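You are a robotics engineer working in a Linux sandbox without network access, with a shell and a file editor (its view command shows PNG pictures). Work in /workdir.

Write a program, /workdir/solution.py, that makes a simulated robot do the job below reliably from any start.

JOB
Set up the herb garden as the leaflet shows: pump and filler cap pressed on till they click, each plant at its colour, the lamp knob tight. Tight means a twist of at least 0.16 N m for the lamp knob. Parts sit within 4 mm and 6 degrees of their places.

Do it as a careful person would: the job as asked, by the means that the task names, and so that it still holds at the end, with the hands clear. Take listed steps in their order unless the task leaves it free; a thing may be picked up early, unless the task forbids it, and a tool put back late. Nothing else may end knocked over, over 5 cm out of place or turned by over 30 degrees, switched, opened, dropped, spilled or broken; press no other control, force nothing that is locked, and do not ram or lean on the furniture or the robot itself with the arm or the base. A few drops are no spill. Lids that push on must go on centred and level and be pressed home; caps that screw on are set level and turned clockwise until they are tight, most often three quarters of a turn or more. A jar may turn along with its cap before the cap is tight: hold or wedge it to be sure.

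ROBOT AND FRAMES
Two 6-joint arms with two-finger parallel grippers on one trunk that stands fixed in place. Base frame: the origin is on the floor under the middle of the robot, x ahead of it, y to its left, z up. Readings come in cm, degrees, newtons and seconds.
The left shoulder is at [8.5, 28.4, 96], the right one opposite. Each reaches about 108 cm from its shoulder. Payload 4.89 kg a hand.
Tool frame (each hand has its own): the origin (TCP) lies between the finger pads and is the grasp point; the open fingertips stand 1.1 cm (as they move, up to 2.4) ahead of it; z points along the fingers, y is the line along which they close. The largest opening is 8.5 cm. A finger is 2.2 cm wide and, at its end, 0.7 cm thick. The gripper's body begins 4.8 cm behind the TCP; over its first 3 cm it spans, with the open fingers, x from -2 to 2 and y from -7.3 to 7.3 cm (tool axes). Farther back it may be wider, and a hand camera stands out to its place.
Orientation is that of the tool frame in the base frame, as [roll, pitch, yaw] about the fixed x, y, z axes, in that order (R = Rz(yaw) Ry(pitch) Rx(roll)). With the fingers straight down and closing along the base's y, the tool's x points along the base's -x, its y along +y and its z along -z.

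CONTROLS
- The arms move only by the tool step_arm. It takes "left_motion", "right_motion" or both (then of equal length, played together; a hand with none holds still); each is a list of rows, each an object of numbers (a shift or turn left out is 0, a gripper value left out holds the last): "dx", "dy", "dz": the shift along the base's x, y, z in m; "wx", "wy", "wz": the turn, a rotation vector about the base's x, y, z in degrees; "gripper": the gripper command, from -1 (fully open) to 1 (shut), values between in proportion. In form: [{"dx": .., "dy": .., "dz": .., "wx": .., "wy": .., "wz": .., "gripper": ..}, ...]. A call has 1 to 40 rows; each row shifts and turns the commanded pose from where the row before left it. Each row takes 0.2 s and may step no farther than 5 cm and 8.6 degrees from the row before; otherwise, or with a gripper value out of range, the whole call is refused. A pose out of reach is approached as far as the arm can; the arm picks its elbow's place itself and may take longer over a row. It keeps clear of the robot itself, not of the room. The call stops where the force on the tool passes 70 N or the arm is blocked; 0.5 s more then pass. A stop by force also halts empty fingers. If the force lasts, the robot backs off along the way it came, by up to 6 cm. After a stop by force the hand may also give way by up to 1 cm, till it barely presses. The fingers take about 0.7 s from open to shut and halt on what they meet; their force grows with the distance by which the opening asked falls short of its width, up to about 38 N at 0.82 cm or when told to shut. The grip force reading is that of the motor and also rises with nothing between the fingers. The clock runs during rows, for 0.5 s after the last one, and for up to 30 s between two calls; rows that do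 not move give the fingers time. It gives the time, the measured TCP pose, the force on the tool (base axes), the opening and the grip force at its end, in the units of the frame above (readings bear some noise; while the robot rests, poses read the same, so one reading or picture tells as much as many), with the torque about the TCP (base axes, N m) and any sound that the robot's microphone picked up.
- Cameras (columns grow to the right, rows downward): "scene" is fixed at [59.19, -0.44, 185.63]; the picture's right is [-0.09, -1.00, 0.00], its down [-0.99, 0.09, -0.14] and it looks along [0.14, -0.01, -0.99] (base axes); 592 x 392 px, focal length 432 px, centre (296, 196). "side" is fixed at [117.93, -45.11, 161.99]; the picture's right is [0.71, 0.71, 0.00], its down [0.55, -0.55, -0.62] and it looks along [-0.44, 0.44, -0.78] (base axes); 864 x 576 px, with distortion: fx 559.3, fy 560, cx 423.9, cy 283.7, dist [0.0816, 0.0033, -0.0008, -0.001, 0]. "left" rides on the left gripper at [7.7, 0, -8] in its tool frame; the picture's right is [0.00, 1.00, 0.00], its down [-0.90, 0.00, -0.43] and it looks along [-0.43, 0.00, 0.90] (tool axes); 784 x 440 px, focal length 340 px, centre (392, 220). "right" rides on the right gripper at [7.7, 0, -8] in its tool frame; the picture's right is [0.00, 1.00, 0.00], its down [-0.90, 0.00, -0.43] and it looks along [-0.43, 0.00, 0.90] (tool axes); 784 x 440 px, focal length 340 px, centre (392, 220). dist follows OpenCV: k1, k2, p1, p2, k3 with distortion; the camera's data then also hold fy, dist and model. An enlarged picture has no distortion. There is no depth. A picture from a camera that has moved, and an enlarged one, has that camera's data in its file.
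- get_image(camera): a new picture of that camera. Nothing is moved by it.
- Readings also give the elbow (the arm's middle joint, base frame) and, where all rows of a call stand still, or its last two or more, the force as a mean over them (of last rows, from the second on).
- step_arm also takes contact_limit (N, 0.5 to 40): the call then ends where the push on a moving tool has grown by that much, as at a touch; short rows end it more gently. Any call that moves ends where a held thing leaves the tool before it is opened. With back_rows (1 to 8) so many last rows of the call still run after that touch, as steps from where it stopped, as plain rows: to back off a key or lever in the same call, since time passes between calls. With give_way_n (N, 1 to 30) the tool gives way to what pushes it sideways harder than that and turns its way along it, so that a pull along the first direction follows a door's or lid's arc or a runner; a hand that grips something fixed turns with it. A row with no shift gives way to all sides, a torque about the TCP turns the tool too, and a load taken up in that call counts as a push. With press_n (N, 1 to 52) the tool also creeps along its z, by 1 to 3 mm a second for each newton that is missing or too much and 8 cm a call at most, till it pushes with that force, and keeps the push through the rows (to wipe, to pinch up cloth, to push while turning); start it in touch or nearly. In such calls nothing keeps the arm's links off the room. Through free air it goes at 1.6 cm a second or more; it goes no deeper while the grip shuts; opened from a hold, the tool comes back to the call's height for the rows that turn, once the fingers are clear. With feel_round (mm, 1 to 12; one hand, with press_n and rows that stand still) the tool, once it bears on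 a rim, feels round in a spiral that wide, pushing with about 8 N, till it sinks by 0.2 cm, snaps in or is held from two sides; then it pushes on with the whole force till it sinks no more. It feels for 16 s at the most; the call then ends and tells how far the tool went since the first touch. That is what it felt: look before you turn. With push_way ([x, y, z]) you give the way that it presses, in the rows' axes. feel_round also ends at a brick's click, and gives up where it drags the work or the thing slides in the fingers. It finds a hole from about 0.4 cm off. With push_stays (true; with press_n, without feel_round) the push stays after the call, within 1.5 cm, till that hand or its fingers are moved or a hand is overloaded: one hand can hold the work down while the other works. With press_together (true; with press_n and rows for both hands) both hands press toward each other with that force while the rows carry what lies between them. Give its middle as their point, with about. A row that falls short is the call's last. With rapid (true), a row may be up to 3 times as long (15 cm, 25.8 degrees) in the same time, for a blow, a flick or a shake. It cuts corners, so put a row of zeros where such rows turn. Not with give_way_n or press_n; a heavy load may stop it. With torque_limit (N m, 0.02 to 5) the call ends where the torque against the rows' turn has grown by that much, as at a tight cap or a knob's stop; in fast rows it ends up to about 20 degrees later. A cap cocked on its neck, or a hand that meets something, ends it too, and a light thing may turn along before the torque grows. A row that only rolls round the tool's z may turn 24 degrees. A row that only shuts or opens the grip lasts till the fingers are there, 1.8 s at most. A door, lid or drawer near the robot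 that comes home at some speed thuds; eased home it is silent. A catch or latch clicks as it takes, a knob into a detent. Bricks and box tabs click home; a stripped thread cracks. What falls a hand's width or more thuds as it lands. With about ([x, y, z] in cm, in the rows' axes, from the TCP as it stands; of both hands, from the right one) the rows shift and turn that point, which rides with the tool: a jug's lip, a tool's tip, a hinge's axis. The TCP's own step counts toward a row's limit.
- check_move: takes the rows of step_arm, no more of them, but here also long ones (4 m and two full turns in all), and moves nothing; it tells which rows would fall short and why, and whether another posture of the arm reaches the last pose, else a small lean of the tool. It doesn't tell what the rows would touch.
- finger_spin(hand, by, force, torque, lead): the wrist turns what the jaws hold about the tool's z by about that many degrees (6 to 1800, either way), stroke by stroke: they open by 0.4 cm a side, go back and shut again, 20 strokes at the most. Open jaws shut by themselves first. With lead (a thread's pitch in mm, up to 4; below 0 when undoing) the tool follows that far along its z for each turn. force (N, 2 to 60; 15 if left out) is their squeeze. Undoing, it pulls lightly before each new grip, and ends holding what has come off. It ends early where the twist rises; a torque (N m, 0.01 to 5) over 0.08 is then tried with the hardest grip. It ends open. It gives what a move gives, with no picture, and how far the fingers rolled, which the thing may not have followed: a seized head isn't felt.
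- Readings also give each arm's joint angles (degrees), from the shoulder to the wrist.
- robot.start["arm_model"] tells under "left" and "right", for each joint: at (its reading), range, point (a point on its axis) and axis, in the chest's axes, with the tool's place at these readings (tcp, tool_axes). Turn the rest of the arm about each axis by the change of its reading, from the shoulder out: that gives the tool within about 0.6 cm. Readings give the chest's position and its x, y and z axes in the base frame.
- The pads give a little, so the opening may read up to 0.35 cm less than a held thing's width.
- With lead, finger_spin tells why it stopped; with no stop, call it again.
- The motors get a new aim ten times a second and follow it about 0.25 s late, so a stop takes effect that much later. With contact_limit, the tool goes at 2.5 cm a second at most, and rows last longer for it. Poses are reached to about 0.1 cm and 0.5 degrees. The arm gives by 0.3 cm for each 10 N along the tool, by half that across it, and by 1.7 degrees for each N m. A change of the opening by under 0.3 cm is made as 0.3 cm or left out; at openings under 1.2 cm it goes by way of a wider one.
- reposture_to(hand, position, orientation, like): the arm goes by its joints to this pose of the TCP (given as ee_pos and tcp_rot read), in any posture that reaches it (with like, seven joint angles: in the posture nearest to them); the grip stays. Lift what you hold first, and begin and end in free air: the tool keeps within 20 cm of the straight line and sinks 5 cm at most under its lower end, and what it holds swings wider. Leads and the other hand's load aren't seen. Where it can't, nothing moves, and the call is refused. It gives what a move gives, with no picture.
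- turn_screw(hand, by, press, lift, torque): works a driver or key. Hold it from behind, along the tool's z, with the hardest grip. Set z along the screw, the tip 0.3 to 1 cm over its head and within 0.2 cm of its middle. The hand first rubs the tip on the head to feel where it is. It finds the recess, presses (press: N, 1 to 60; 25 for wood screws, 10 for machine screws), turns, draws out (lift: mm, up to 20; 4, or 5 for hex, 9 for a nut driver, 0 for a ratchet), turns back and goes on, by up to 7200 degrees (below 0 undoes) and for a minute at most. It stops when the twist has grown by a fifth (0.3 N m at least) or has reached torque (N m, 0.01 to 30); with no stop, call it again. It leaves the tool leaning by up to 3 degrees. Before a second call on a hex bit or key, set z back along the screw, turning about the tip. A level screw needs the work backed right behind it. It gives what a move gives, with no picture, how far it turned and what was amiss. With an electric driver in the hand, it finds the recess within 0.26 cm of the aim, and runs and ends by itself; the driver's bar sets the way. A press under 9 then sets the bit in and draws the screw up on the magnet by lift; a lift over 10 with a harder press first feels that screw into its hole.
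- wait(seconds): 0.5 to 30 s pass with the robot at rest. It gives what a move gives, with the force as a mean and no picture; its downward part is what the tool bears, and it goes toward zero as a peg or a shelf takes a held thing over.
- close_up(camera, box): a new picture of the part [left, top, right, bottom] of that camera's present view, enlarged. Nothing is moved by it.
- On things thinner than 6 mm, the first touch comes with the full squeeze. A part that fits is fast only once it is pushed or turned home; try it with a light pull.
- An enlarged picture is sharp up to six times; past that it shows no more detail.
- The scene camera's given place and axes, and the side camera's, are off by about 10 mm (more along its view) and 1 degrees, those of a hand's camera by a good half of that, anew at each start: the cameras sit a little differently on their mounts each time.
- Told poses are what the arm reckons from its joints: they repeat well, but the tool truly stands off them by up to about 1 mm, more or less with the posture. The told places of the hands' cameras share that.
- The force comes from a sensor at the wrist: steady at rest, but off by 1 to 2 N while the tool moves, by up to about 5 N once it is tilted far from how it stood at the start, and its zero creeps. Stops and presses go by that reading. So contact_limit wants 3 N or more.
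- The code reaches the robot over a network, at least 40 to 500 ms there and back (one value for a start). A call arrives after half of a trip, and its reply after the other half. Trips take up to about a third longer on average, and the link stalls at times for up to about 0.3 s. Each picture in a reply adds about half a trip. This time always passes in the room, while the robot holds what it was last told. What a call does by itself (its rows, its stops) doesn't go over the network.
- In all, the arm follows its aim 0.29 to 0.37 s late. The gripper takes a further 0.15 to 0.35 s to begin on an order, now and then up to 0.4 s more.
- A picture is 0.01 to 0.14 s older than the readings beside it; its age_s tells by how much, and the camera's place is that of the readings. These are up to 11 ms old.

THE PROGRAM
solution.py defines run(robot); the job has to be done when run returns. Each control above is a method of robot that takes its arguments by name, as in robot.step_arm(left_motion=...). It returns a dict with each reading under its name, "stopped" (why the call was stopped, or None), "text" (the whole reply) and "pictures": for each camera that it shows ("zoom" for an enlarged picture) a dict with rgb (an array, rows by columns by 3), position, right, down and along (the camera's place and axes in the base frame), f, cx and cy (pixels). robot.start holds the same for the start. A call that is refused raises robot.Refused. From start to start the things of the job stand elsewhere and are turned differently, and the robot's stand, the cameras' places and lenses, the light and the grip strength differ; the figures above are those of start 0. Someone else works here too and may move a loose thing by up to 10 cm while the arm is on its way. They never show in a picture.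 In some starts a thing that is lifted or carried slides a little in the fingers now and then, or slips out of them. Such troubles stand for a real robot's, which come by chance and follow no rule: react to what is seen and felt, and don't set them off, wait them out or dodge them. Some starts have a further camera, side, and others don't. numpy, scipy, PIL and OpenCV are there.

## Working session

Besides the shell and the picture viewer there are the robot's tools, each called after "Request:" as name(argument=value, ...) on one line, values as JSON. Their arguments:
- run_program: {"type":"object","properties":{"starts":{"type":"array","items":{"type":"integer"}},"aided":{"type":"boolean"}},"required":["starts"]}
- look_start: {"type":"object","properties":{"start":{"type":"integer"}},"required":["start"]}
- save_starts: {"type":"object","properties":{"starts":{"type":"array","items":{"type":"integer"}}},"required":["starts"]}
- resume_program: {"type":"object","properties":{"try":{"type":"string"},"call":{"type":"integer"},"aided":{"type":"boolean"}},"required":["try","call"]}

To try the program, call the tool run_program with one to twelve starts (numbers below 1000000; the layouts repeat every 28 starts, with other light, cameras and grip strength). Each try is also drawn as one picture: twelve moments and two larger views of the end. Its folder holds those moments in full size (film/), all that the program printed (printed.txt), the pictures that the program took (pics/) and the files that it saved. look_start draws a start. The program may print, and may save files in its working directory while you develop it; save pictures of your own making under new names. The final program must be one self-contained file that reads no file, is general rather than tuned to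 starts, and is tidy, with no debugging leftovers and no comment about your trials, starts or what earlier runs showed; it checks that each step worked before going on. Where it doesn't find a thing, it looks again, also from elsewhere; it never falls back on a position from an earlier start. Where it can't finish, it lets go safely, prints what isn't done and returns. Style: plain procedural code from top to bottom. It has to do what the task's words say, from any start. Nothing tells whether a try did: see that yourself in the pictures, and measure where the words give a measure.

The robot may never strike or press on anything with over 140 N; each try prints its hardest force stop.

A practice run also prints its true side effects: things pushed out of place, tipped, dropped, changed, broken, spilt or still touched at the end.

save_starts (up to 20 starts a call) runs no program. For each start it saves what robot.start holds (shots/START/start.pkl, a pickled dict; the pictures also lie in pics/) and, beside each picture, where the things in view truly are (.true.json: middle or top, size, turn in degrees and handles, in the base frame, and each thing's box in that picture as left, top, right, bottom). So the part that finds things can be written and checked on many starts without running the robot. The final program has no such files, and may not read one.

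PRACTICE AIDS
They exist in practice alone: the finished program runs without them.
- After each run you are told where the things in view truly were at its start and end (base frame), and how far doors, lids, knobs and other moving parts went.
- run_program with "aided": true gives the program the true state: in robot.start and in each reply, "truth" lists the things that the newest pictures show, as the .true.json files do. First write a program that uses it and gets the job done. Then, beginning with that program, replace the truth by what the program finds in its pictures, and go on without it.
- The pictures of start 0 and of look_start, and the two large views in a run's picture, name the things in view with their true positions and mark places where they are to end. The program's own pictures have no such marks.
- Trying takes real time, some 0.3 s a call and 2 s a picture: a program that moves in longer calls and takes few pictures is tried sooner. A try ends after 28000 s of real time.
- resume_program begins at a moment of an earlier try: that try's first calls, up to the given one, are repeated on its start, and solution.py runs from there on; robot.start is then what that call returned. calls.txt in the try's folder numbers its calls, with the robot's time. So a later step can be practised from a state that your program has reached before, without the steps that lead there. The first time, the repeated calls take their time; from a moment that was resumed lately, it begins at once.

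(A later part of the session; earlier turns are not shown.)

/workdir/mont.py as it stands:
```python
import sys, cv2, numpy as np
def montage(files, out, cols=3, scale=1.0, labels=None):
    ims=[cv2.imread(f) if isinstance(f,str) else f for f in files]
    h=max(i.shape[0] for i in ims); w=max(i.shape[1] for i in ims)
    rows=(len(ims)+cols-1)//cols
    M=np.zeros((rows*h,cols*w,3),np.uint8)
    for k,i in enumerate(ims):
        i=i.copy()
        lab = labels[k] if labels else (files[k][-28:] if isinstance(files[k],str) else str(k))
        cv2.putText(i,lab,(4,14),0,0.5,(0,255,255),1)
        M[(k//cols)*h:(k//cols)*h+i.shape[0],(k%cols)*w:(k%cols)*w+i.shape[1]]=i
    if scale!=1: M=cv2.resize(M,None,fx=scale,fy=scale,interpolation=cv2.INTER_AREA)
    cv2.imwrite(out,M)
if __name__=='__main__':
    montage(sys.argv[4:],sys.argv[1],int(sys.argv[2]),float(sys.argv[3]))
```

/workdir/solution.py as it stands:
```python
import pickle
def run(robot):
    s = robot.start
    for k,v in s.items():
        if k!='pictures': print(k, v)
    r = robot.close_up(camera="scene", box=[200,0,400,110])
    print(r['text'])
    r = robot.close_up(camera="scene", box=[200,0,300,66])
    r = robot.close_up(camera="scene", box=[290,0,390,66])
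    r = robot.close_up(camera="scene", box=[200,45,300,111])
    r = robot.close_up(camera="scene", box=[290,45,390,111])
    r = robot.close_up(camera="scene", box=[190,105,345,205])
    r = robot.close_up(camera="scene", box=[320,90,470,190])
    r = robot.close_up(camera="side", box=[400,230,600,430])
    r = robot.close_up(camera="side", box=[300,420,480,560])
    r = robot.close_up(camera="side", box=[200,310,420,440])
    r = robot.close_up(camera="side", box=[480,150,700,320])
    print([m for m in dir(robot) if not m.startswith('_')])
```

View /workdir/v/a.png

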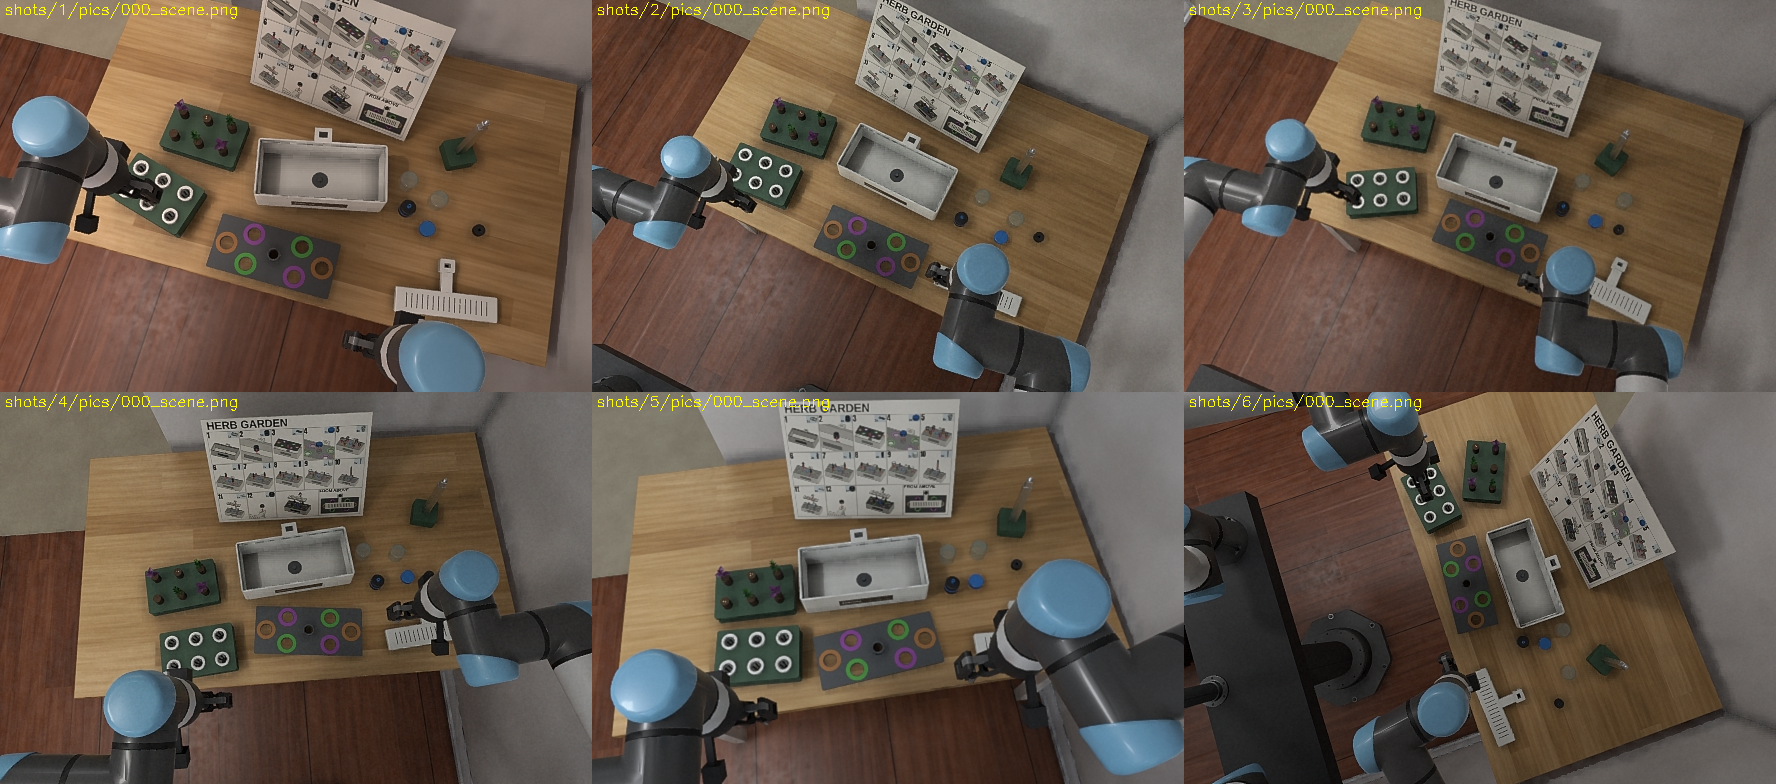

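View /workdir/v/b.png

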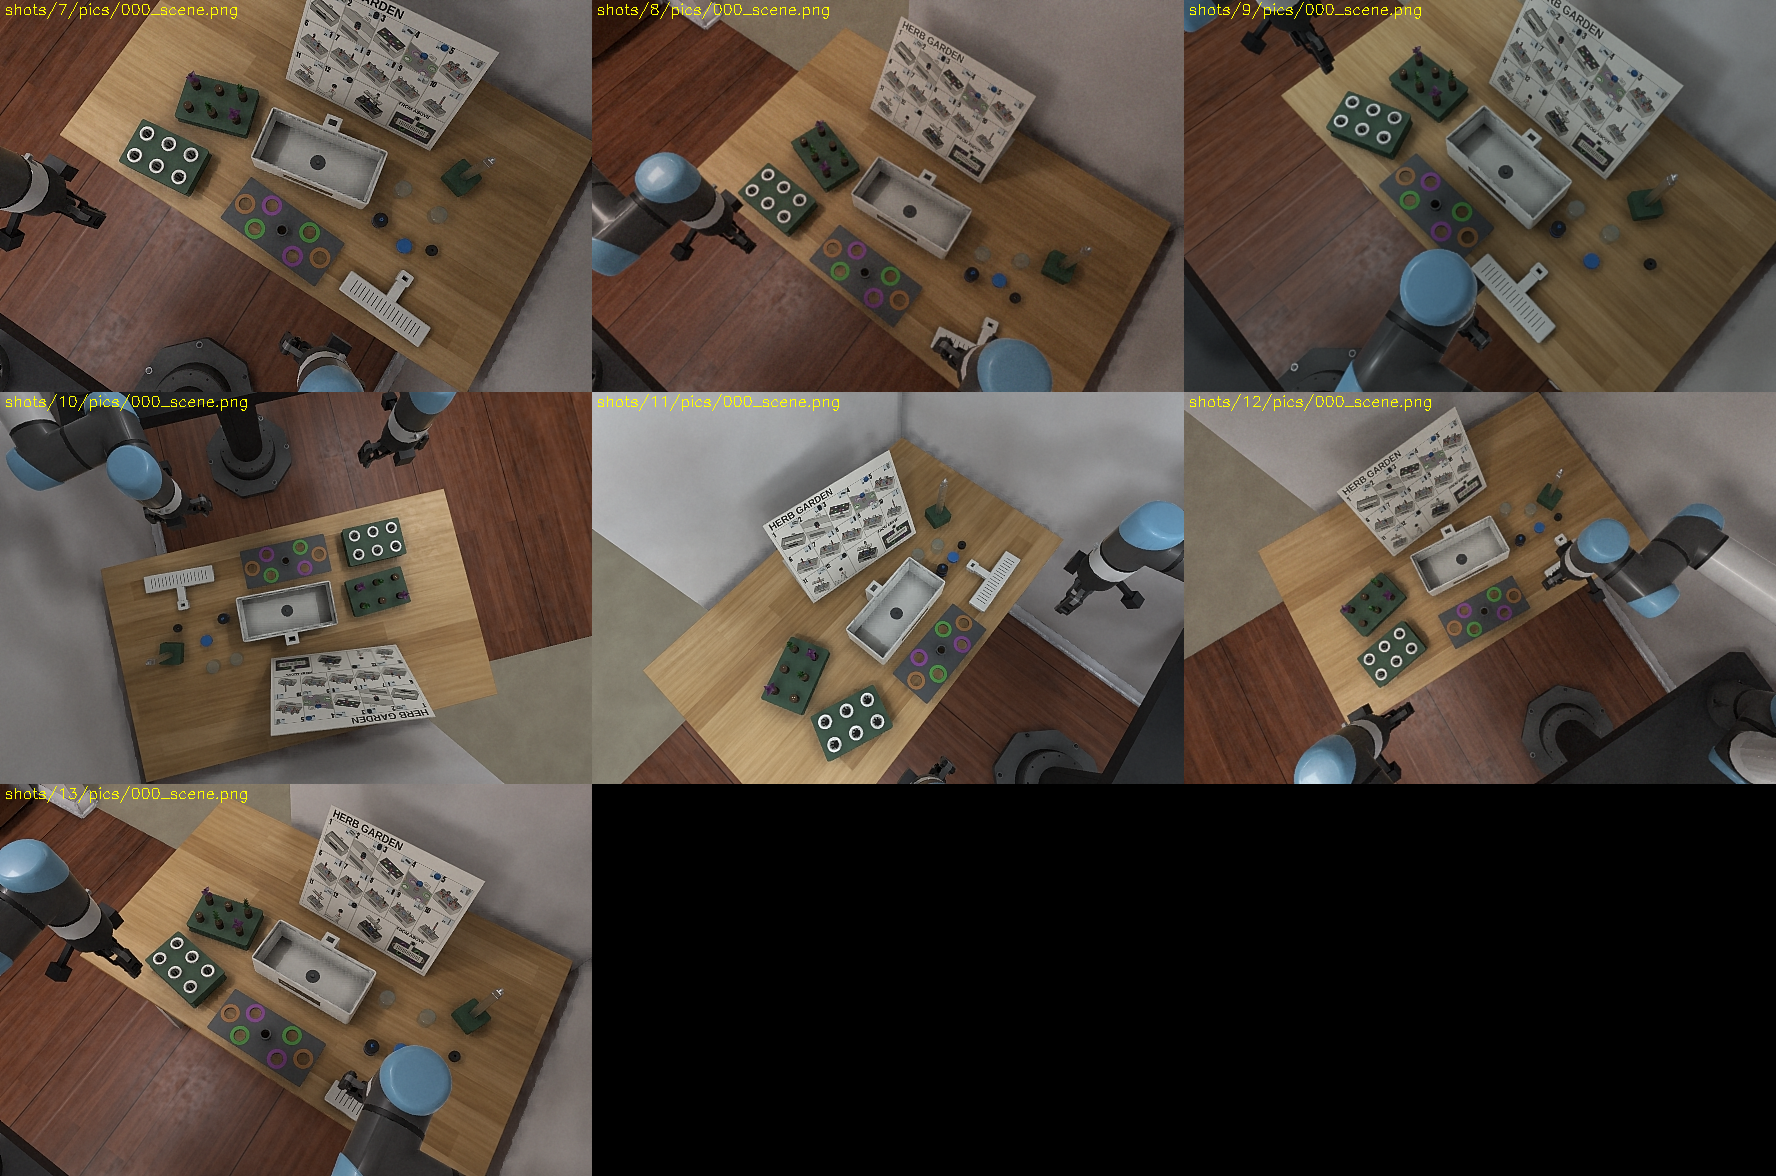

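```bash
cd /workdir; python3 - <<'EOF'
import json,glob
names={}
for f in sorted(glob.glob('shots/*/pics/*.true.json')):
    d=json.load(open(f))
    for x in d['things']:
        names.setdefault(x['name'],[]).append((f,x))
for n,v in names.items(): print(n,len(v),v[0])
import pickle
for s in range(14):
    d=pickle.load(open(f'shots/{s}/start.pkl','rb'))
    for c in ('left','right'):
        p=d['pictures'][c]
        import numpy as np
        print(s,c,np.round(np.array(p['position'])-d[c+'_ee_pos'],2),p['right'],p['down'],p['along'],p['f'],p['cx'],p['cy'])
EOF
cat runs/002_start0/pics/007_zoom.json; cat runs/002_start0/pics/008_zoom.json; cat runs/002_start0/calls.txt
```

```text
garden tank 56 ('shots/0/pics/000_left.true.json', {'name': 'garden tank', 'centre': [89.2, 4.0, 78.1], 'size': [30.0, 17.4, 8.3], 'yaw': -85.0, 'tilt': 0, 'foot_top_z': [74.0, 82.3], 'box': [0, 240, 247, 390]})
planting deck 56 ('shots/0/pics/000_left.true.json', {'name': 'planting deck', 'centre': [69.6, 4.8, 75.1], 'size': [29.0, 13.0, 2.2], 'yaw': -88.0, 'tilt': 0, 'foot_top_z': [74.0, 76.2], 'box': [0, 108, 242, 221]})
grow basket 336 ('shots/0/pics/000_left.true.json', {'name': 'grow basket', 'centre': [71.7, 41.4, 76.9], 'size': [3.6, 3.4, 4.8], 'yaw': -116.0, 'tilt': 0, 'foot_top_z': [74.5, 79.3], 'box': [399, 185, 432, 217]})
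purple basil seedling 112 ('shots/0/pics/000_left.true.json', {'name': 'purple basil seedling', 'centre': [95.5, 42.8, 78.8], 'size': [3.9, 3.3, 8.8], 'yaw': -73.0, 'tilt': 0, 'foot_top_z': [74.4, 83.2], 'box': [406, 344, 434, 393]})
rosemary seedling 112 ('shots/0/pics/000_left.true.json', {'name': 'rosemary seedling', 'centre': [99.1, 30.9, 79.9], 'size': [2.2, 2.2, 11.0], 'yaw': 27.0, 'tilt': 0, 'foot_top_z': [74.4, 85.4], 'box': [323, 362, 344, 422]})
seed plug 112 ('shots/0/pics/000_left.true.json', {'name': 'seed plug', 'centre': [89.6, 41.0, 77.2], 'size': [2.2, 2.2, 5.7], 'yaw': 127.0, 'tilt': 0, 'foot_top_z': [74.4, 80.1], 'box': [399, 311, 416, 338]})
clear dome 112 ('shots/0/pics/000_left.true.json', {'name': 'clear dome', 'centre': [90.4, -17.7, 75.8], 'size': [4.4, 4.4, 3.7], 'yaw': -64.0, 'tilt': 0, 'foot_top_z': [74.0, 77.7]})
0 left [-7.68 -0.01  8.12] [2.7e-03 1.0e+00 7.0e-04] [ 0.903  -0.0026  0.4296] [ 4.296e-01 -5.000e-04 -9.030e-01] 339.5 392.0 220.0
0 right [-7.7  -0.09  8.03] [0.0023 1.     0.    ] [ 0.903  -0.0021  0.4297] [ 4.297e-01 -9.000e-04 -9.030e-01] 339.5 392.0 220.0
1 left [-7.71 -0.02  8.12] [ 1.2e-03  1.0e+00 -5.0e-04] [ 9.030e-01 -9.000e-04  4.296e-01] [ 0.4296 -0.001  -0.903 ] 339.5 392.0 220.0
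1 right [-7.75 -0.05  8.01] [ 1.7e-03  1.0e+00 -7.0e-04] [ 0.903  -0.0013  0.4295] [ 0.4295 -0.0013 -0.903 ] 339.5 392.0 220.0
2 left [-7.68  0.03  8.12] [-8.0e-04  1.0e+00  1.3e-03] [9.032e-01 1.000e-04 4.294e-01] [ 0.4294  0.0015 -0.9032] 339.5 392.0 220.0
2 right [-8.06  0.07  7.83] [-3.0e-04  1.0e+00  1.6e-03] [ 9.031e-01 -3.000e-04  4.295e-01] [ 0.4295  0.0017 -0.9031] 339.5 392.0 220.0
3 left [-7.69 -0.02  8.07] [-0.0018  1.      0.0011] [0.9034 0.0012 0.4287] [ 0.4287  0.0018 -0.9034] 339.5 392.0 220.0
3 right [-7.63 -0.01  7.99] [-1.1e-03  1.0e+00  6.0e-04] [9.032e-01 8.000e-04 4.291e-01] [ 0.4291  0.0011 -0.9032] 339.5 392.0 220.0
4 left [-7.68  0.03  8.08] [-4.0e-04  1.0e+00 -1.6e-03] [0.9032 0.001  0.4291] [ 0.4291 -0.0012 -0.9032] 339.5 392.0 220.0
4 right [-7.61  0.    8.02] [ 7.e-04  1.e+00 -5.e-04] [ 9.030e-01 -4.000e-04  4.298e-01] [ 4.298e-01 -7.000e-04 -9.030e-01] 339.5 392.0 220.0
5 left [-7.68 -0.01  8.09] [ 1.e-03  1.e+00 -8.e-04] [ 9.027e-01 -5.000e-04  4.303e-01] [ 0.4303 -0.0011 -0.9027] 339.5 392.0 220.0
5 right [-7.67 -0.03  8.  ] [7.0e-04 1.0e+00 1.3e-03] [ 0.9017 -0.0013  0.4323] [ 4.323e-01  8.000e-04 -9.017e-01] 339.5 392.0 220.0
6 left [-7.7   0.04  8.1 ] [-6.e-04  1.e+00 -7.e-04] [9.032e-01 9.000e-04 4.291e-01] [ 4.291e-01 -3.000e-04 -9.032e-01] 339.5 392.0 220.0
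6 right [-7.67  0.09  8.01] [-5.e-04  1.e+00 -1.e-04] [9.030e-01 5.000e-04 4.295e-01] [ 4.295e-01  1.000e-04 -9.030e-01] 339.5 392.0 220.0
7 left [-7.69  0.04  8.12] [-1.4e-03  1.0e+00 -7.0e-04] [0.9035 0.0016 0.4287] [ 0.4287  0.     -0.9035] 339.5 392.0 220.0
7 right [-7.8  -0.02  8.01] [-1.4e-03  1.0e+00  2.0e-04] [0.9028 0.0012 0.4301] [ 4.301e-01  7.000e-04 -9.028e-01] 339.5 392.0 220.0
8 left [-7.68 -0.02  8.08] [-1.3e-03  1.0e+00  5.0e-04] [0.9025 0.001  0.4307] [ 0.4307  0.001  -0.9025] 339.5 392.0 220.0
8 right [-7.73 -0.04  8.03] [-7.e-04  1.e+00  3.e-04] [9.027e-01 5.000e-04 4.304e-01] [ 4.304e-01  6.000e-04 -9.027e-01] 339.5 392.0 220.0
9 left [-7.71  0.06  8.12] [1.7e-03 1.0e+00 2.0e-04] [ 0.9021 -0.0017  0.4315] [ 4.315e-01 -6.000e-04 -9.021e-01] 339.5 392.0 220.0
9 right [-7.74  0.07  7.99] [0.0013 1.     0.001 ] [ 0.9017 -0.0015  0.4321] [ 4.321e-01  3.000e-04 -9.017e-01] 339.5 392.0 220.0
10 left [-8.    0.01  7.96] [ 0.001   1.     -0.0036] [9.028e-01 6.000e-04 4.301e-01] [ 0.4301 -0.0037 -0.9028] 339.5 392.0 220.0
10 right [-7.63 -0.07  8.02] [ 8.e-04  1.e+00 -7.e-04] [ 9.026e-01 -3.000e-04  4.305e-01] [ 0.4305 -0.001  -0.9026] 339.5 392.0 220.0
11 left [-7.66 -0.02  8.13] [-0.0013  1.     -0.0023] [0.9033 0.0021 0.4292] [ 0.4292 -0.0014 -0.9033] 339.5 392.0 220.0
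11 right [-7.66 -0.06  7.99] [0.0016 1.     0.002 ] [ 0.9018 -0.0023  0.4321] [ 0.4321  0.001  -0.9018] 339.5 392.0 220.0
12 left [-7.71  0.02  8.13] [9.e-04 1.e+00 5.e-04] [ 0.9025 -0.001   0.4308] [ 4.308e-01  1.000e-04 -9.025e-01] 339.5 392.0 220.0
12 right [-7.76 -0.01  8.01] [2.e-04 1.e+00 1.e-03] [ 9.025e-01 -6.000e-04  4.306e-01] [ 4.306e-01  8.000e-04 -9.025e-01] 339.5 392.0 220.0
13 left [-7.73 -0.01  8.09] [ 1.e-04  1.e+00 -1.e-03] [9.025e-01 3.000e-04 4.307e-01] [ 4.307e-01 -9.000e-04 -9.025e-01] 339.5 392.0 220.0
13 right [-7.61 -0.01  7.99] [2.e-04 1.e+00 0.e+00] [ 9.020e-01 -2.000e-04  4.317e-01] [ 4.317e-01 -1.000e-04 -9.020e-01] 339.5 392.0 220.0
{"position": [59.19, -0.44, 185.63], "right": [-0.092, -0.9958, 0.0], "down": [-0.9856, 0.0911, -0.1425], "along": [0.1419, -0.0131, -0.9898], "f": 1691.3, "cx": -92.1, "cy": 415.5, "age_s": 0.088}{"position": [117.93, -45.11, 161.99], "right": [0.7065, 0.7077, 0.0], "down": [0.5542, -0.5532, -0.6219], "along": [-0.4402, 0.4394, -0.7831], "f": 1619.4, "cx": 213.3, "cy": 155.1, "age_s": 0.072}1 0.1 s close_up
2 0.2 s close_up
3 0.3 s close_up
4 0.4 s close_up
5 0.5 s close_up
6 0.6 s close_up
7 0.6 s close_up
8 0.7 s close_up
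9 0.8 s close_up
10 0.9 s close_up
11 1.0 s close_up
```

```bash
cd /workdir; cat > devlib.py <<'EOF'
import pickle, time
import numpy as np
from scipy.spatial.transform import Rotation as Rot
DOWN = np.diag([-1.0, 1.0, -1.0])
S = {}
LOG = []
def rv(v): return Rot.from_rotvec(np.radians(v)).as_matrix()
def pose(h):
    r = S['r']
    return np.array(r[h+'_ee_pos']), Rot.from_euler('xyz', r[h+'_tcp_rot'], degrees=True).as_matrix()
def ori(yaw=0, lean=0, side=0):
    return rv([0,0,yaw]) @ rv([0,-lean,0]) @ rv([side,0,0]) @ DOWN
def note(r):
    S['r'] = {**S.get('r',{}), **r}
    return r
def rows_to(h, p, R, step=4.0, grip=None):
    p0,R0 = pose(h)
    d = np.array(p,float)-p0
    w = np.degrees(Rot.from_matrix(R@R0.T).as_rotvec())
    n = int(max(1, np.ceil(np.linalg.norm(d)/step), np.ceil(np.linalg.norm(w)/8)))
    row = dict(dx=d[0]/n/100, dy=d[1]/n/100, dz=d[2]/n/100, wx=w[0]/n, wy=w[1]/n, wz=w[2]/n)
    if grip is not None: row['gripper']=grip
    return [dict(row) for _ in range(n)]
def go(h, p, R=None, step=4.0, grip=None, still=0, **kw):
    if R is None: R = pose(h)[1]
    rows = rows_to(h,p,R,step,grip)+[{}]*still
    t=time.time()
    r = note(S['robot'].step_arm(**{h+'_motion':rows}, **kw))
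    p1,R1=pose(h)
    print('go',h,np.round(p,2),'err',np.round(p1-p,2),np.round(np.degrees(Rot.from_matrix(R1@R.T).as_rotvec()),2),'F',r[h+'_wrist_force'],'stop',r['stopped'],'pics',list(r.get('pictures',{})),'t',r['t'],'real %.1f'%(time.time()-t))
    return r
def grip(h, w, n=1):
    g = float(np.clip(1-2*w/8.5,-1,1))
    r = note(S['robot'].step_arm(**{h+'_motion':[{'gripper':g}]+[{}]*(n-1)}))
    print('grip',h,w,'->',r[h+'_width'],r[h+'_grip_force'],r[h+'_ee_pos'],r[h+'_wrist_force'],r['stopped'])
    return r
def shot(h, tag, box=None, cam=None):
    cam = cam or h
    r = S['robot'].get_image(camera=cam) if box is None else S['robot'].close_up(camera=cam, box=[int(b) for b in box])
    pic = dict(list(r['pictures'].values())[0])
    pic['tag']=tag; pic['hand']=h; pic['cam']=cam; pic['box']=box
    if h: pic['tcp'],pic['R']=pose(h); pic['width']=S['r'][h+'_width']
    LOG.append(pic)
    return pic
def zoom_at(h, tag, P, size):
    p,R = pose(h)
    c = p + R@np.array([7.7,0,-8.05])
    Rc = R@np.array([[0,1,0],[-.903,0,-.4296],[-.4296,0,.903]]).T
    q = Rc.T@(np.array(P)-c)
    u,v = 392+339.5*q[0]/q[2], 220+339.5*q[1]/q[2]
    hh = min(220,max(37,339.5*size/q[2]/2)); ww = hh*784/440
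    u=np.clip(u,ww,784-ww); v=np.clip(v,hh,440-hh)
    return shot(h,tag,[u-ww,v-hh,u+ww,v+hh])
def view(h, P, dist, yaw=0, lean=0, off=0):
    """put the camera dist from P; P is off degrees above the picture's middle"""
    R = ori(yaw,lean)
    a = np.radians(25.4-off)
    d = R@np.array([-np.sin(a),0,np.cos(a)])
    c = np.array(P)-dist*d
    return go(h, c-R@np.array([7.7,0,-8.05]), R, still=2)
def begin(robot):
    S['robot']=robot; note(robot.start)
def dump():
    pickle.dump(LOG,open('log.pkl','wb'))
EOF
cat > e1.py <<'EOF'
def run(robot):
    begin(robot)
    r=go('right',[60,-25,105],ori())
    print(r['text']); print([k for k in r])
    r=go('right',[60,-25,105],ori())
    r=robot.get_image(camera='right'); print(r['text'], list(r))
    go('left',[55,42,108],ori())
    D=[69.6,4.8,74.4]
    for yaw,lean,dist in [(0,0,36),(30,-20,34),(80,0,34),(-40,0,32),(30,20,40),(120,-15,36)]:
        view('right',D,dist,yaw,lean,off=8); shot('right','deck')
    view('right',D,26,0,-10,off=10); shot('right','deck')
    zoom_at('right','neck',[69.6,4.8,75],7)
    view('right',D,32,30,20,off=0); shot('right','deck')
    zoom_at('right','neck',[69.6,4.8,75],7)
    go('right',[70,-25,105],ori())
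    shot('right','parts')
    shot(None,'scene',cam='scene')
    r=robot.check_move(right_motion=[dict(dx=0.2,dy=0.29,dz=-0.28)]); print(r['text'], list(r))
    r=robot.check_move(right_motion=[dict(dx=0.27,dy=0.29,dz=-0.08)]); print(r['text'])
    dump()
EOF
cat devlib.py e1.py > solution.py
```

```text
(no output)
```

Request:
run_program(starts=[0])

```text
start 0: the program ran to its end; ended at 32 s after 27 calls; force stops 0; side effects: none; picture: runs/003_start0/film.png
truly, at the start (base frame, cm): garden tank middle [89.2, 4.0, 78.1], turned -85.0 degrees; planting deck middle [69.6, 4.8, 75.1], turned -88.0 degrees; grow basket middle [71.7, 41.4, 76.9], turned -116.0 degrees; purple basil seedling middle [95.5, 42.8, 78.8], turned -73.0 degrees; grow basket middle [69.0, 35.8, 76.9], turned -116.0 degrees; purple basil seedling middle [93.1, 29.1, 78.8], turned -23.0 degrees; grow basket middle [66.3, 30.2, 76.9], turned -116.0 degrees; rosemary seedling middle [99.1, 30.9, 79.9], turned 27.0 degrees; grow basket middle [77.3, 38.7, 76.9], turned -116.0 degrees; rosemary seedling middle [91.3, 35.1, 79.9], turned 77.0 degrees; grow basket middle [74.6, 33.1, 76.9], turned -116.0 degrees; seed plug middle [89.6, 41.0, 77.2], turned 127.0 degrees; grow basket middle [71.9, 27.5, 76.9], turned -116.0 degrees; seed plug middle [97.3, 36.8, 77.2], turned 177.0 degrees; clear dome middle [90.4, -17.7, 75.8], turned -64.0 degrees; clear dome middle [98.4, -26.5, 75.8], turned -104.0 degrees
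truly, at the end (base frame, cm): garden tank middle [89.2, 4.0, 78.1], turned -85.0 degrees; planting deck middle [69.6, 4.8, 75.1], turned -88.0 degrees; grow basket middle [71.7, 41.4, 76.9], turned -116.0 degrees; purple basil seedling middle [95.5, 42.8, 78.8], turned -73.0 degrees; grow basket middle [69.0, 35.8, 76.9], turned -116.0 degrees; purple basil seedling middle [93.1, 29.1, 78.8], turned -23.0 degrees; grow basket middle [66.3, 30.2, 76.9], turned -116.0 degrees; rosemary seedling middle [99.1, 30.9, 79.9], turned 27.0 degrees; grow basket middle [77.3, 38.7, 76.9], turned -116.0 degrees; rosemary seedling middle [91.3, 35.1, 79.9], turned 77.0 degrees; grow basket middle [74.6, 33.1, 76.9], turned -116.0 degrees; seed plug middle [89.6, 41.0, 77.2], turned 127.0 degrees; grow basket middle [71.9, 27.5, 76.9], turned -116.0 degrees; seed plug middle [97.3, 36.8, 77.2], turned 177.0 degrees; clear dome middle [90.4, -17.7, 75.8], turned -64.0 degrees; clear dome middle [98.4, -26.5, 75.8], turned -104.0 degrees
elbow: [12.7, -40.9, 138.01]
right joints allow a turn about the tool's z of: [170.0, -170.0]
chest position: [0.01, 0.01, 96.01]
chest axes: [[1.0, 0.0, -0.0001], [0.0, 1.0, 0.0], [0.0001, 0.0, 1.0]]
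['stopped', 'text', 't', 'left_ee_pos', 'left_tcp_rot', 'left_wrist_force', 'left_wrist_torque', 'left_width', 'left_grip_force', 'left_joint angles', 'left_elbow', 'right_ee_pos', 'right_tcp_rot', 'right_wrist_force', 'right_wrist_torque', 'right_width', 'right_grip_force', 'right_joint angles', 'right_elbow', "right joints allow a turn about the tool's z of", 'chest position', 'chest axes', 'pictures']
go right [ 60 -25 105] err [ 0.    0.   -0.04] [-0.  0. -0.] F [0.0, -0.3, 0.1] stop None pics [] t 2.5 real 0.3
taken ['stopped', 'text', 'taken', 'pictures']
go left [ 55  42 108] err [ 0.    0.03 -0.07] [-0.1 -0.1 -0. ] F [0.8, 0.7, -0.6] stop None pics [] t 4.0 real 0.4
go right [ 66.53   4.8  100.7 ] err [ 0.04 -0.02  0.1 ] [-0.  0. -0.] F [-1.0, -0.1, 0.7] stop None pics [] t 6.7 real 0.8
go right [74.82  7.81 98.17] err [-2.91 -1.09  0.85] [  2.01  -7.12 -10.25] F [-2.2, -0.3, 1.0] stop None pics [] t 8.4 real 0.5
go right [69.17  2.37 98.79] err [-0.04 -0.    0.03] [-0.13 -0.18  0.  ] F [-0.4, -0.3, 0.2] stop None pics [] t 11.2 real 0.9
go right [68.17  6.   96.89] err [-0.02  0.02 -0.02] [ 0.14  0.01 -0.1 ] F [-0.6, -0.7, -0.1] stop None pics [] t 15.6 real 0.9
go right [ 57.21  -2.35 101.25] err [ 0.09 -0.01 -0.01] [0.21 0.01 0.07] F [-0.8, 1.1, -0.9] stop None pics [] t 18.8 real 0.8
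go right [ 67.68   8.13 100.6 ] err [-0.08 -0.1   0.03] [ 0.19 -0.33 -0.1 ] F [-0.2, 0.1, -1.1] stop None pics [] t 22.4 real 1.0
go right [73.34  4.8  91.02] err [-0.06  0.    0.03] [ 0.2  -0.   -0.13] F [-0.6, 0.0, 1.2] stop None pics [] t 26.6 real 1.2
go right [58.52 -1.6  91.94] err [-0.05 -0.06  0.01] [-0.03 -0.13  0.17] F [-0.6, 0.5, -0.8] stop None pics [] t 29.1 real 0.7
go right [ 70 -25 105] err [ 0.08 -0.06  0.01] [ 0.1  0.4 -0.1] F [-0.4, 0.1, 0.6] stop None pics [] t 31.6 real 0.8
right hand would fall short: row 1 (row 1: joint 3 at its end (1 is at the shoulder); short by 5.1 cm and 0.0 degrees; no clear posture reaches the last pose from here; it does with the tool turned by [21.0, -21.0, 0.0] degrees about the base axes) ['stopped', 'text', 'right hand would fall short', 'pictures']
right hand would fall short: row 1 (row 1: joint 3 at its end (1 is at the shoulder); short by 15.8 cm and 0.0 degrees; no clear posture reaches the last pose from here)
```

```bash
cd /workdir; d=$(ls -d runs/* | tail -1); echo $d; cat $d/printed.txt; ls $d $d/pics
```

```text
runs/003_start0
go right [ 60 -25 105] err [-0.01  0.   -0.03] [ 0.1  0.1 -0. ] F [0.1, -0.6, 0.1] stop None pics [] t 1.6 real 0.5
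t: 1.6
left_ee_pos: [64.59, 39.02, 106.37]
left_tcp_rot: [-180.0, 0.0, -180.0]
left_wrist_force: [0.5, -0.8, 0.2]
left_wrist_torque: [0.11, 0.06, 0.01]
left_width: 8.53
left_grip_force: 0.1
left_joint angles: [-10.3, 11.6, 0.0, 88.7, 100.3, 90.0, -10.3]
left_elbow: [14.51, 42.79, 137.61]
right_ee_pos: [59.99, -25.0, 104.97]
right_tcp_rot: [179.9, -0.1, 180.0]
right_wrist_force: [0.1, -0.6, 0.1]
right_wrist_torque: [0.08, 0.02, -0.01]
right_width: 8.53
right_grip_force: 0.1
right_joint angles: [3.7, 9.2, 0.0, 93.7, 102.9, 89.9, 3.8]
right_elbow: [12.7, -40.9, 138.01]
right joints allow a turn about the tool's z of: [170.0, -170.0]
chest position: [0.01, 0.01, 96.01]
chest axes: [[1.0, 0.0, -0.0001], [0.0, 1.0, 0.0], [0.0001, 0.0, 1.0]]
['stopped', 'text', 't', 'left_ee_pos', 'left_tcp_rot', 'left_wrist_force', 'left_wrist_torque', 'left_width', 'left_grip_force', 'left_joint angles', 'left_elbow', 'right_ee_pos', 'right_tcp_rot', 'right_wrist_force', 'right_wrist_torque', 'right_width', 'right_grip_force', 'right_joint angles', 'right_elbow', "right joints allow a turn about the tool's z of", 'chest position', 'chest axes', 'pictures']
go right [ 60 -25 105] err [ 0.    0.   -0.04] [-0.  0. -0.] F [0.0, -0.3, 0.1] stop None pics [] t 2.5 real 0.3
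taken ['stopped', 'text', 'taken', 'pictures']
go left [ 55  42 108] err [ 0.    0.03 -0.07] [-0.1 -0.1 -0. ] F [0.8, 0.7, -0.6] stop None pics [] t 4.0 real 0.4
go right [ 66.53   4.8  100.7 ] err [ 0.04 -0.02  0.1 ] [-0.  0. -0.] F [-1.0, -0.1, 0.7] stop None pics [] t 6.7 real 0.8
go right [74.82  7.81 98.17] err [-2.91 -1.09  0.85] [  2.01  -7.12 -10.25] F [-2.2, -0.3, 1.0] stop None pics [] t 8.4 real 0.5
go right [69.17  2.37 98.79] err [-0.04 -0.    0.03] [-0.13 -0.18  0.  ] F [-0.4, -0.3, 0.2] stop None pics [] t 11.2 real 0.9
go right [68.17  6.   96.89] err [-0.02  0.02 -0.02] [ 0.14  0.01 -0.1 ] F [-0.6, -0.7, -0.1] stop None pics [] t 15.6 real 0.9
go right [ 57.21  -2.35 101.25] err [ 0.09 -0.01 -0.01] [0.21 0.01 0.07] F [-0.8, 1.1, -0.9] stop None pics [] t 18.8 real 0.8
go right [ 67.68   8.13 100.6 ] err [-0.08 -0.1   0.03] [ 0.19 -0.33 -0.1 ] F [-0.2, 0.1, -1.1] stop None pics [] t 22.4 real 1.0
go right [73.34  4.8  91.02] err [-0.06  0.    0.03] [ 0.2  -0.   -0.13] F [-0.6, 0.0, 1.2] stop None pics [] t 26.6 real 1.2
go right [58.52 -1.6  91.94] err [-0.05 -0.06  0.01] [-0.03 -0.13  0.17] F [-0.6, 0.5, -0.8] stop None pics [] t 29.1 real 0.7
go right [ 70 -25 105] err [ 0.08 -0.06  0.01] [ 0.1  0.4 -0.1] F [-0.4, 0.1, 0.6] stop None pics [] t 31.6 real 0.8
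right hand would fall short: row 1 (row 1: joint 3 at its end (1 is at the shoulder); short by 5.1 cm and 0.0 degrees; no clear posture reaches the last pose from here; it does with the tool turned by [21.0, -21.0, 0.0] degrees about the base axes) ['stopped', 'text', 'right hand would fall short', 'pictures']
right hand would fall short: row 1 (row 1: joint 3 at its end (1 is at the shoulder); short by 15.8 cm and 0.0 degrees; no clear posture reaches the last pose from here)
runs/003_start0:
calls.txt
film
film.png
log.pkl
pics
printed.txt
solution.py

runs/003_start0/pics:
000_left.json
000_left.png
000_right.json
000_right.png
000_scene.json
000_scene.png
000_side.json
000_side.png
003_right.json
003_right.png
007_right.json
007_right.png
009_right.json
009_right.png
011_right.json
011_right.png
014_right.json
014_right.png
016_right.json
016_right.png
019_right.json
019_right.png
021_right.json
021_right.png
022_zoom.json
022_zoom.png
025_right.json
025_right.png
026_zoom.json
026_zoom.png
028_right.json
028_right.png
029_scene.json
029_scene.png
```

```bash
cd /workdir; d=runs/003_start0/pics; python3 mont.py v/a.png 2 1 $d/007_right.png $d/011_right.png $d/016_right.png $d/021_right.png $d/022_zoom.png $d/026_zoom.png $d/025_right.png $d/028_right.png
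```

```text
(no output)
```

View /workdir/v/a.png

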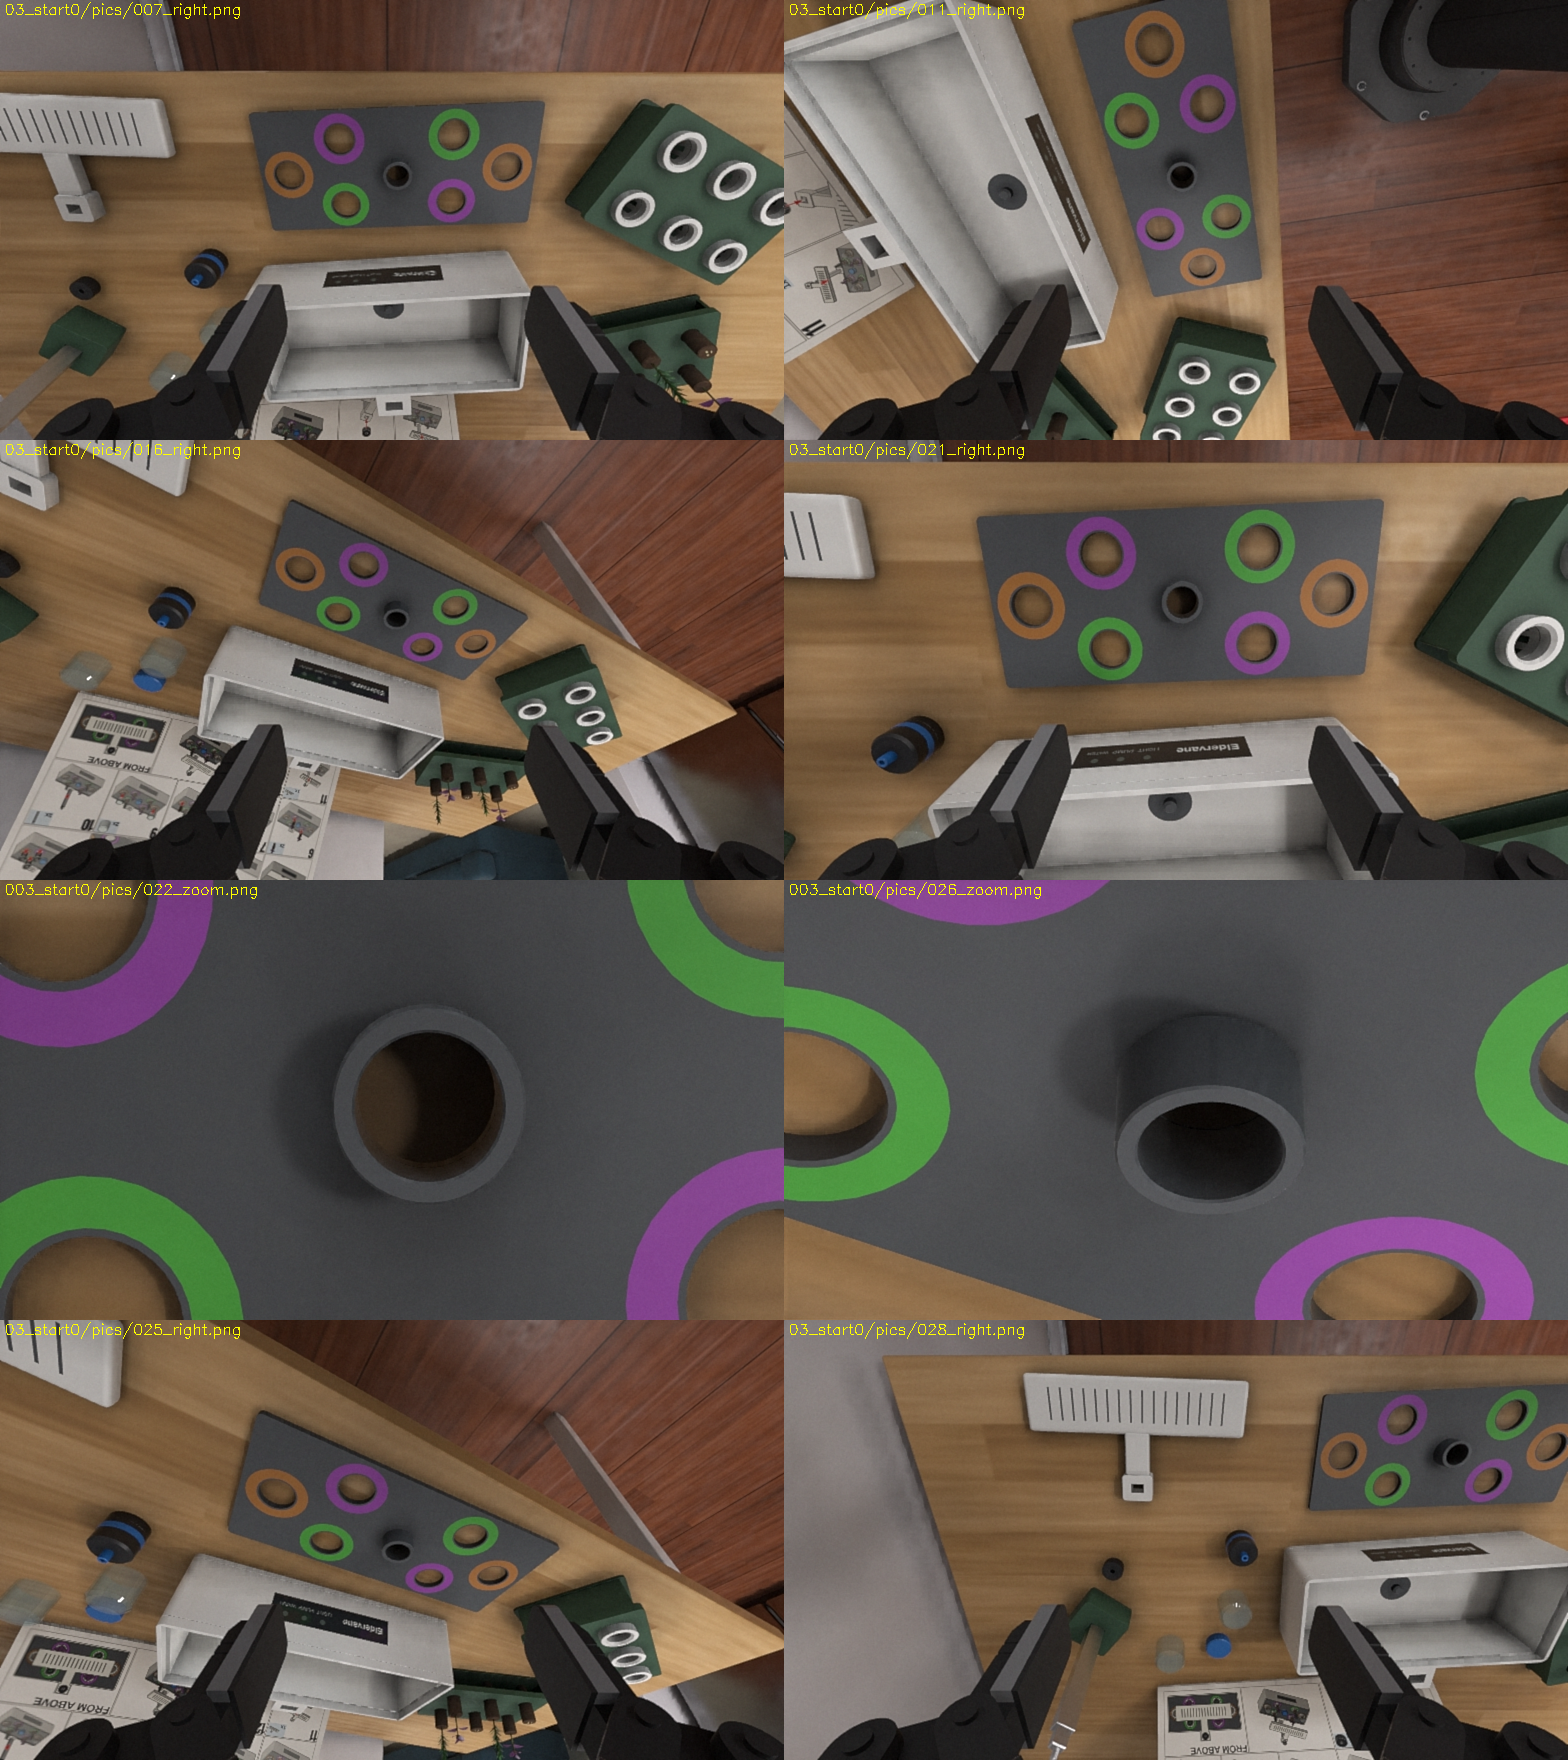

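```bash
cd /workdir; cat >> devlib.py <<'EOF'
import builtins
_f=open('out.txt','w')
def print(*a): builtins.print(*a,file=_f); _f.flush()
def stretch(h,p,R):
    s = 1 if h=='left' else -1
    z=R[:,2]; w=np.array(p,float)-24.2*z-np.array([6,42*s,96])
    rho=np.hypot(w[0],w[1]); phi=np.arctan2(w[1],w[0])+s*np.arcsin(13.4/rho)
    n=np.array([-np.sin(phi),np.cos(phi),0]); a=np.cross(z,n); a/=np.linalg.norm(a)
    w1=w-10*a
    return np.linalg.norm(w1-n*(w1@n))
def vz(h,tag,P,size,dist,yaw,lean,off=5):
    R = ori(yaw,lean); a = np.radians(25.4-off)
    p = np.array(P)-dist*(R@np.array([-np.sin(a),0,np.cos(a)]))-R@np.array([7.7,0,-8.05])
    if stretch(h,p,R)>81: print('skip',tag,yaw,lean,p,stretch(h,p,R)); return
    go(h,p,R,still=3); zoom_at(h,tag,P,size)
EOF
cat > e2.py <<'EOF'
def run(robot):
    begin(robot)
    D=[69.6,4.8,74.4]
    go('left',[55,42,108],ori())
    h='right'
    for yaw,lean,dist in [(0,-10,28),(80,0,32),(-40,0,30),(30,20,34),(120,-10,32),(0,0,38)]:
        view(h,D,dist,yaw,lean,off=8); shot(h,'deck')
    for yaw,lean in [(20,10),(80,15),(30,0)]:
        vz(h,'peg',[88,3.9,75],7,30,yaw,lean)
        shot(h,'tank')
        zoom_at(h,'socket',[96.2,4.6,82],7)
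    vz(h,'socket',[96.2,4.6,82],6,22,20,30)
    go(h,[70,-15,100],ori())
    for yaw,lean in [(0,-10),(0,30),(70,20)]:
        vz(h,'pump',[82.3,-17.8,76],7,24,yaw,lean)
    for yaw,lean in [(20,5),(20,35),(70,20)]:
        vz(h,'cap',[97.3,-19.6,75],6,26,yaw,lean)
        zoom_at(h,'dome',[90.4,-17.7,75.8],7)
    go(h,[70,-25,100],ori())
    for yaw,lean in [(0,-10),(0,30),(-60,20)]:
        vz(h,'knob',[84.5,-32,75],5,22,yaw,lean)
    go(h,[70,-30,100],ori())
    for yaw,lean in [(0,-20),(0,30),(70,10),(-70,10)]:
        vz(h,'hub',[75.3,-29.3,75],6,22,yaw,lean); shot(h,'lamp')
    go(h,[70,-30,104],ori())
    for yaw,lean in [(0,40),(-35,35),(35,35)]:
        vz(h,'posttop',[92,-35.5,92],6,24,yaw,lean,off=-5); shot(h,'post')
    go(h,[60,-35,108],ori())
    h='left'
    for yaw,lean,dist in [(0,-10,28),(-80,0,32),(40,0,30),(-30,20,34),(-120,-10,32),(0,0,38)]:
        view(h,D,dist,yaw,lean,off=8); shot(h,'deck')
    go(h,[65,30,100],ori())
    for yaw,lean in [(0,-15),(-26,35),(64,25)]:
        vz(h,'basket',[69,35.8,79],7,22,yaw,lean); shot(h,'baskets')
    go(h,[75,35,100],ori())
    for yaw,lean in [(0,0),(0,35),(50,25),(-50,25)]:
        vz(h,'plants',[94.3,36,80],13,26,yaw,lean); zoom_at(h,'plug',[89.6,41,79],6)
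    dump()
EOF
cat devlib.py e2.py > solution.py
```

```text
(no output)
```

Request:
run_program(starts=[0])

```text
start 0: the program ran to its end; ended at 138 s after 107 calls; force stops 0; side effects: none; picture: runs/004_start0/film.png
truly, at the start (base frame, cm): garden tank middle [89.2, 4.0, 78.1], turned -85.0 degrees; planting deck middle [69.6, 4.8, 75.1], turned -88.0 degrees; grow basket middle [71.7, 41.4, 76.9], turned -116.0 degrees; purple basil seedling middle [95.5, 42.8, 78.8], turned -73.0 degrees; grow basket middle [69.0, 35.8, 76.9], turned -116.0 degrees; purple basil seedling middle [93.1, 29.1, 78.8], turned -23.0 degrees; grow basket middle [66.3, 30.2, 76.9], turned -116.0 degrees; rosemary seedling middle [99.1, 30.9, 79.9], turned 27.0 degrees; grow basket middle [77.3, 38.7, 76.9], turned -116.0 degrees; rosemary seedling middle [91.3, 35.1, 79.9], turned 77.0 degrees; grow basket middle [74.6, 33.1, 76.9], turned -116.0 degrees; seed plug middle [89.6, 41.0, 77.2], turned 127.0 degrees; grow basket middle [71.9, 27.5, 76.9], turned -116.0 degrees; seed plug middle [97.3, 36.8, 77.2], turned 177.0 degrees; clear dome middle [90.4, -17.7, 75.8], turned -64.0 degrees; clear dome middle [98.4, -26.5, 75.8], turned -104.0 degrees
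truly, at the end (base frame, cm): garden tank middle [89.2, 4.0, 78.1], turned -85.0 degrees; planting deck middle [69.6, 4.8, 75.1], turned -88.0 degrees; grow basket middle [71.7, 41.4, 76.9], turned -116.0 degrees; purple basil seedling middle [95.5, 42.8, 78.8], turned -73.0 degrees; grow basket middle [69.0, 35.8, 76.9], turned -116.0 degrees; purple basil seedling middle [93.1, 29.1, 78.8], turned -23.0 degrees; grow basket middle [66.3, 30.2, 76.9], turned -116.0 degrees; rosemary seedling middle [99.1, 30.9, 79.9], turned 27.0 degrees; grow basket middle [77.3, 38.7, 76.9], turned -116.0 degrees; rosemary seedling middle [91.3, 35.1, 79.9], turned 77.0 degrees; grow basket middle [74.6, 33.1, 76.9], turned -116.0 degrees; seed plug middle [89.6, 41.0, 77.2], turned 127.0 degrees; grow basket middle [71.9, 27.5, 76.9], turned -116.0 degrees; seed plug middle [97.3, 36.8, 77.2], turned 177.0 degrees; clear dome middle [90.4, -17.7, 75.8], turned -64.0 degrees; clear dome middle [98.4, -26.5, 75.8], turned -104.0 degrees
```

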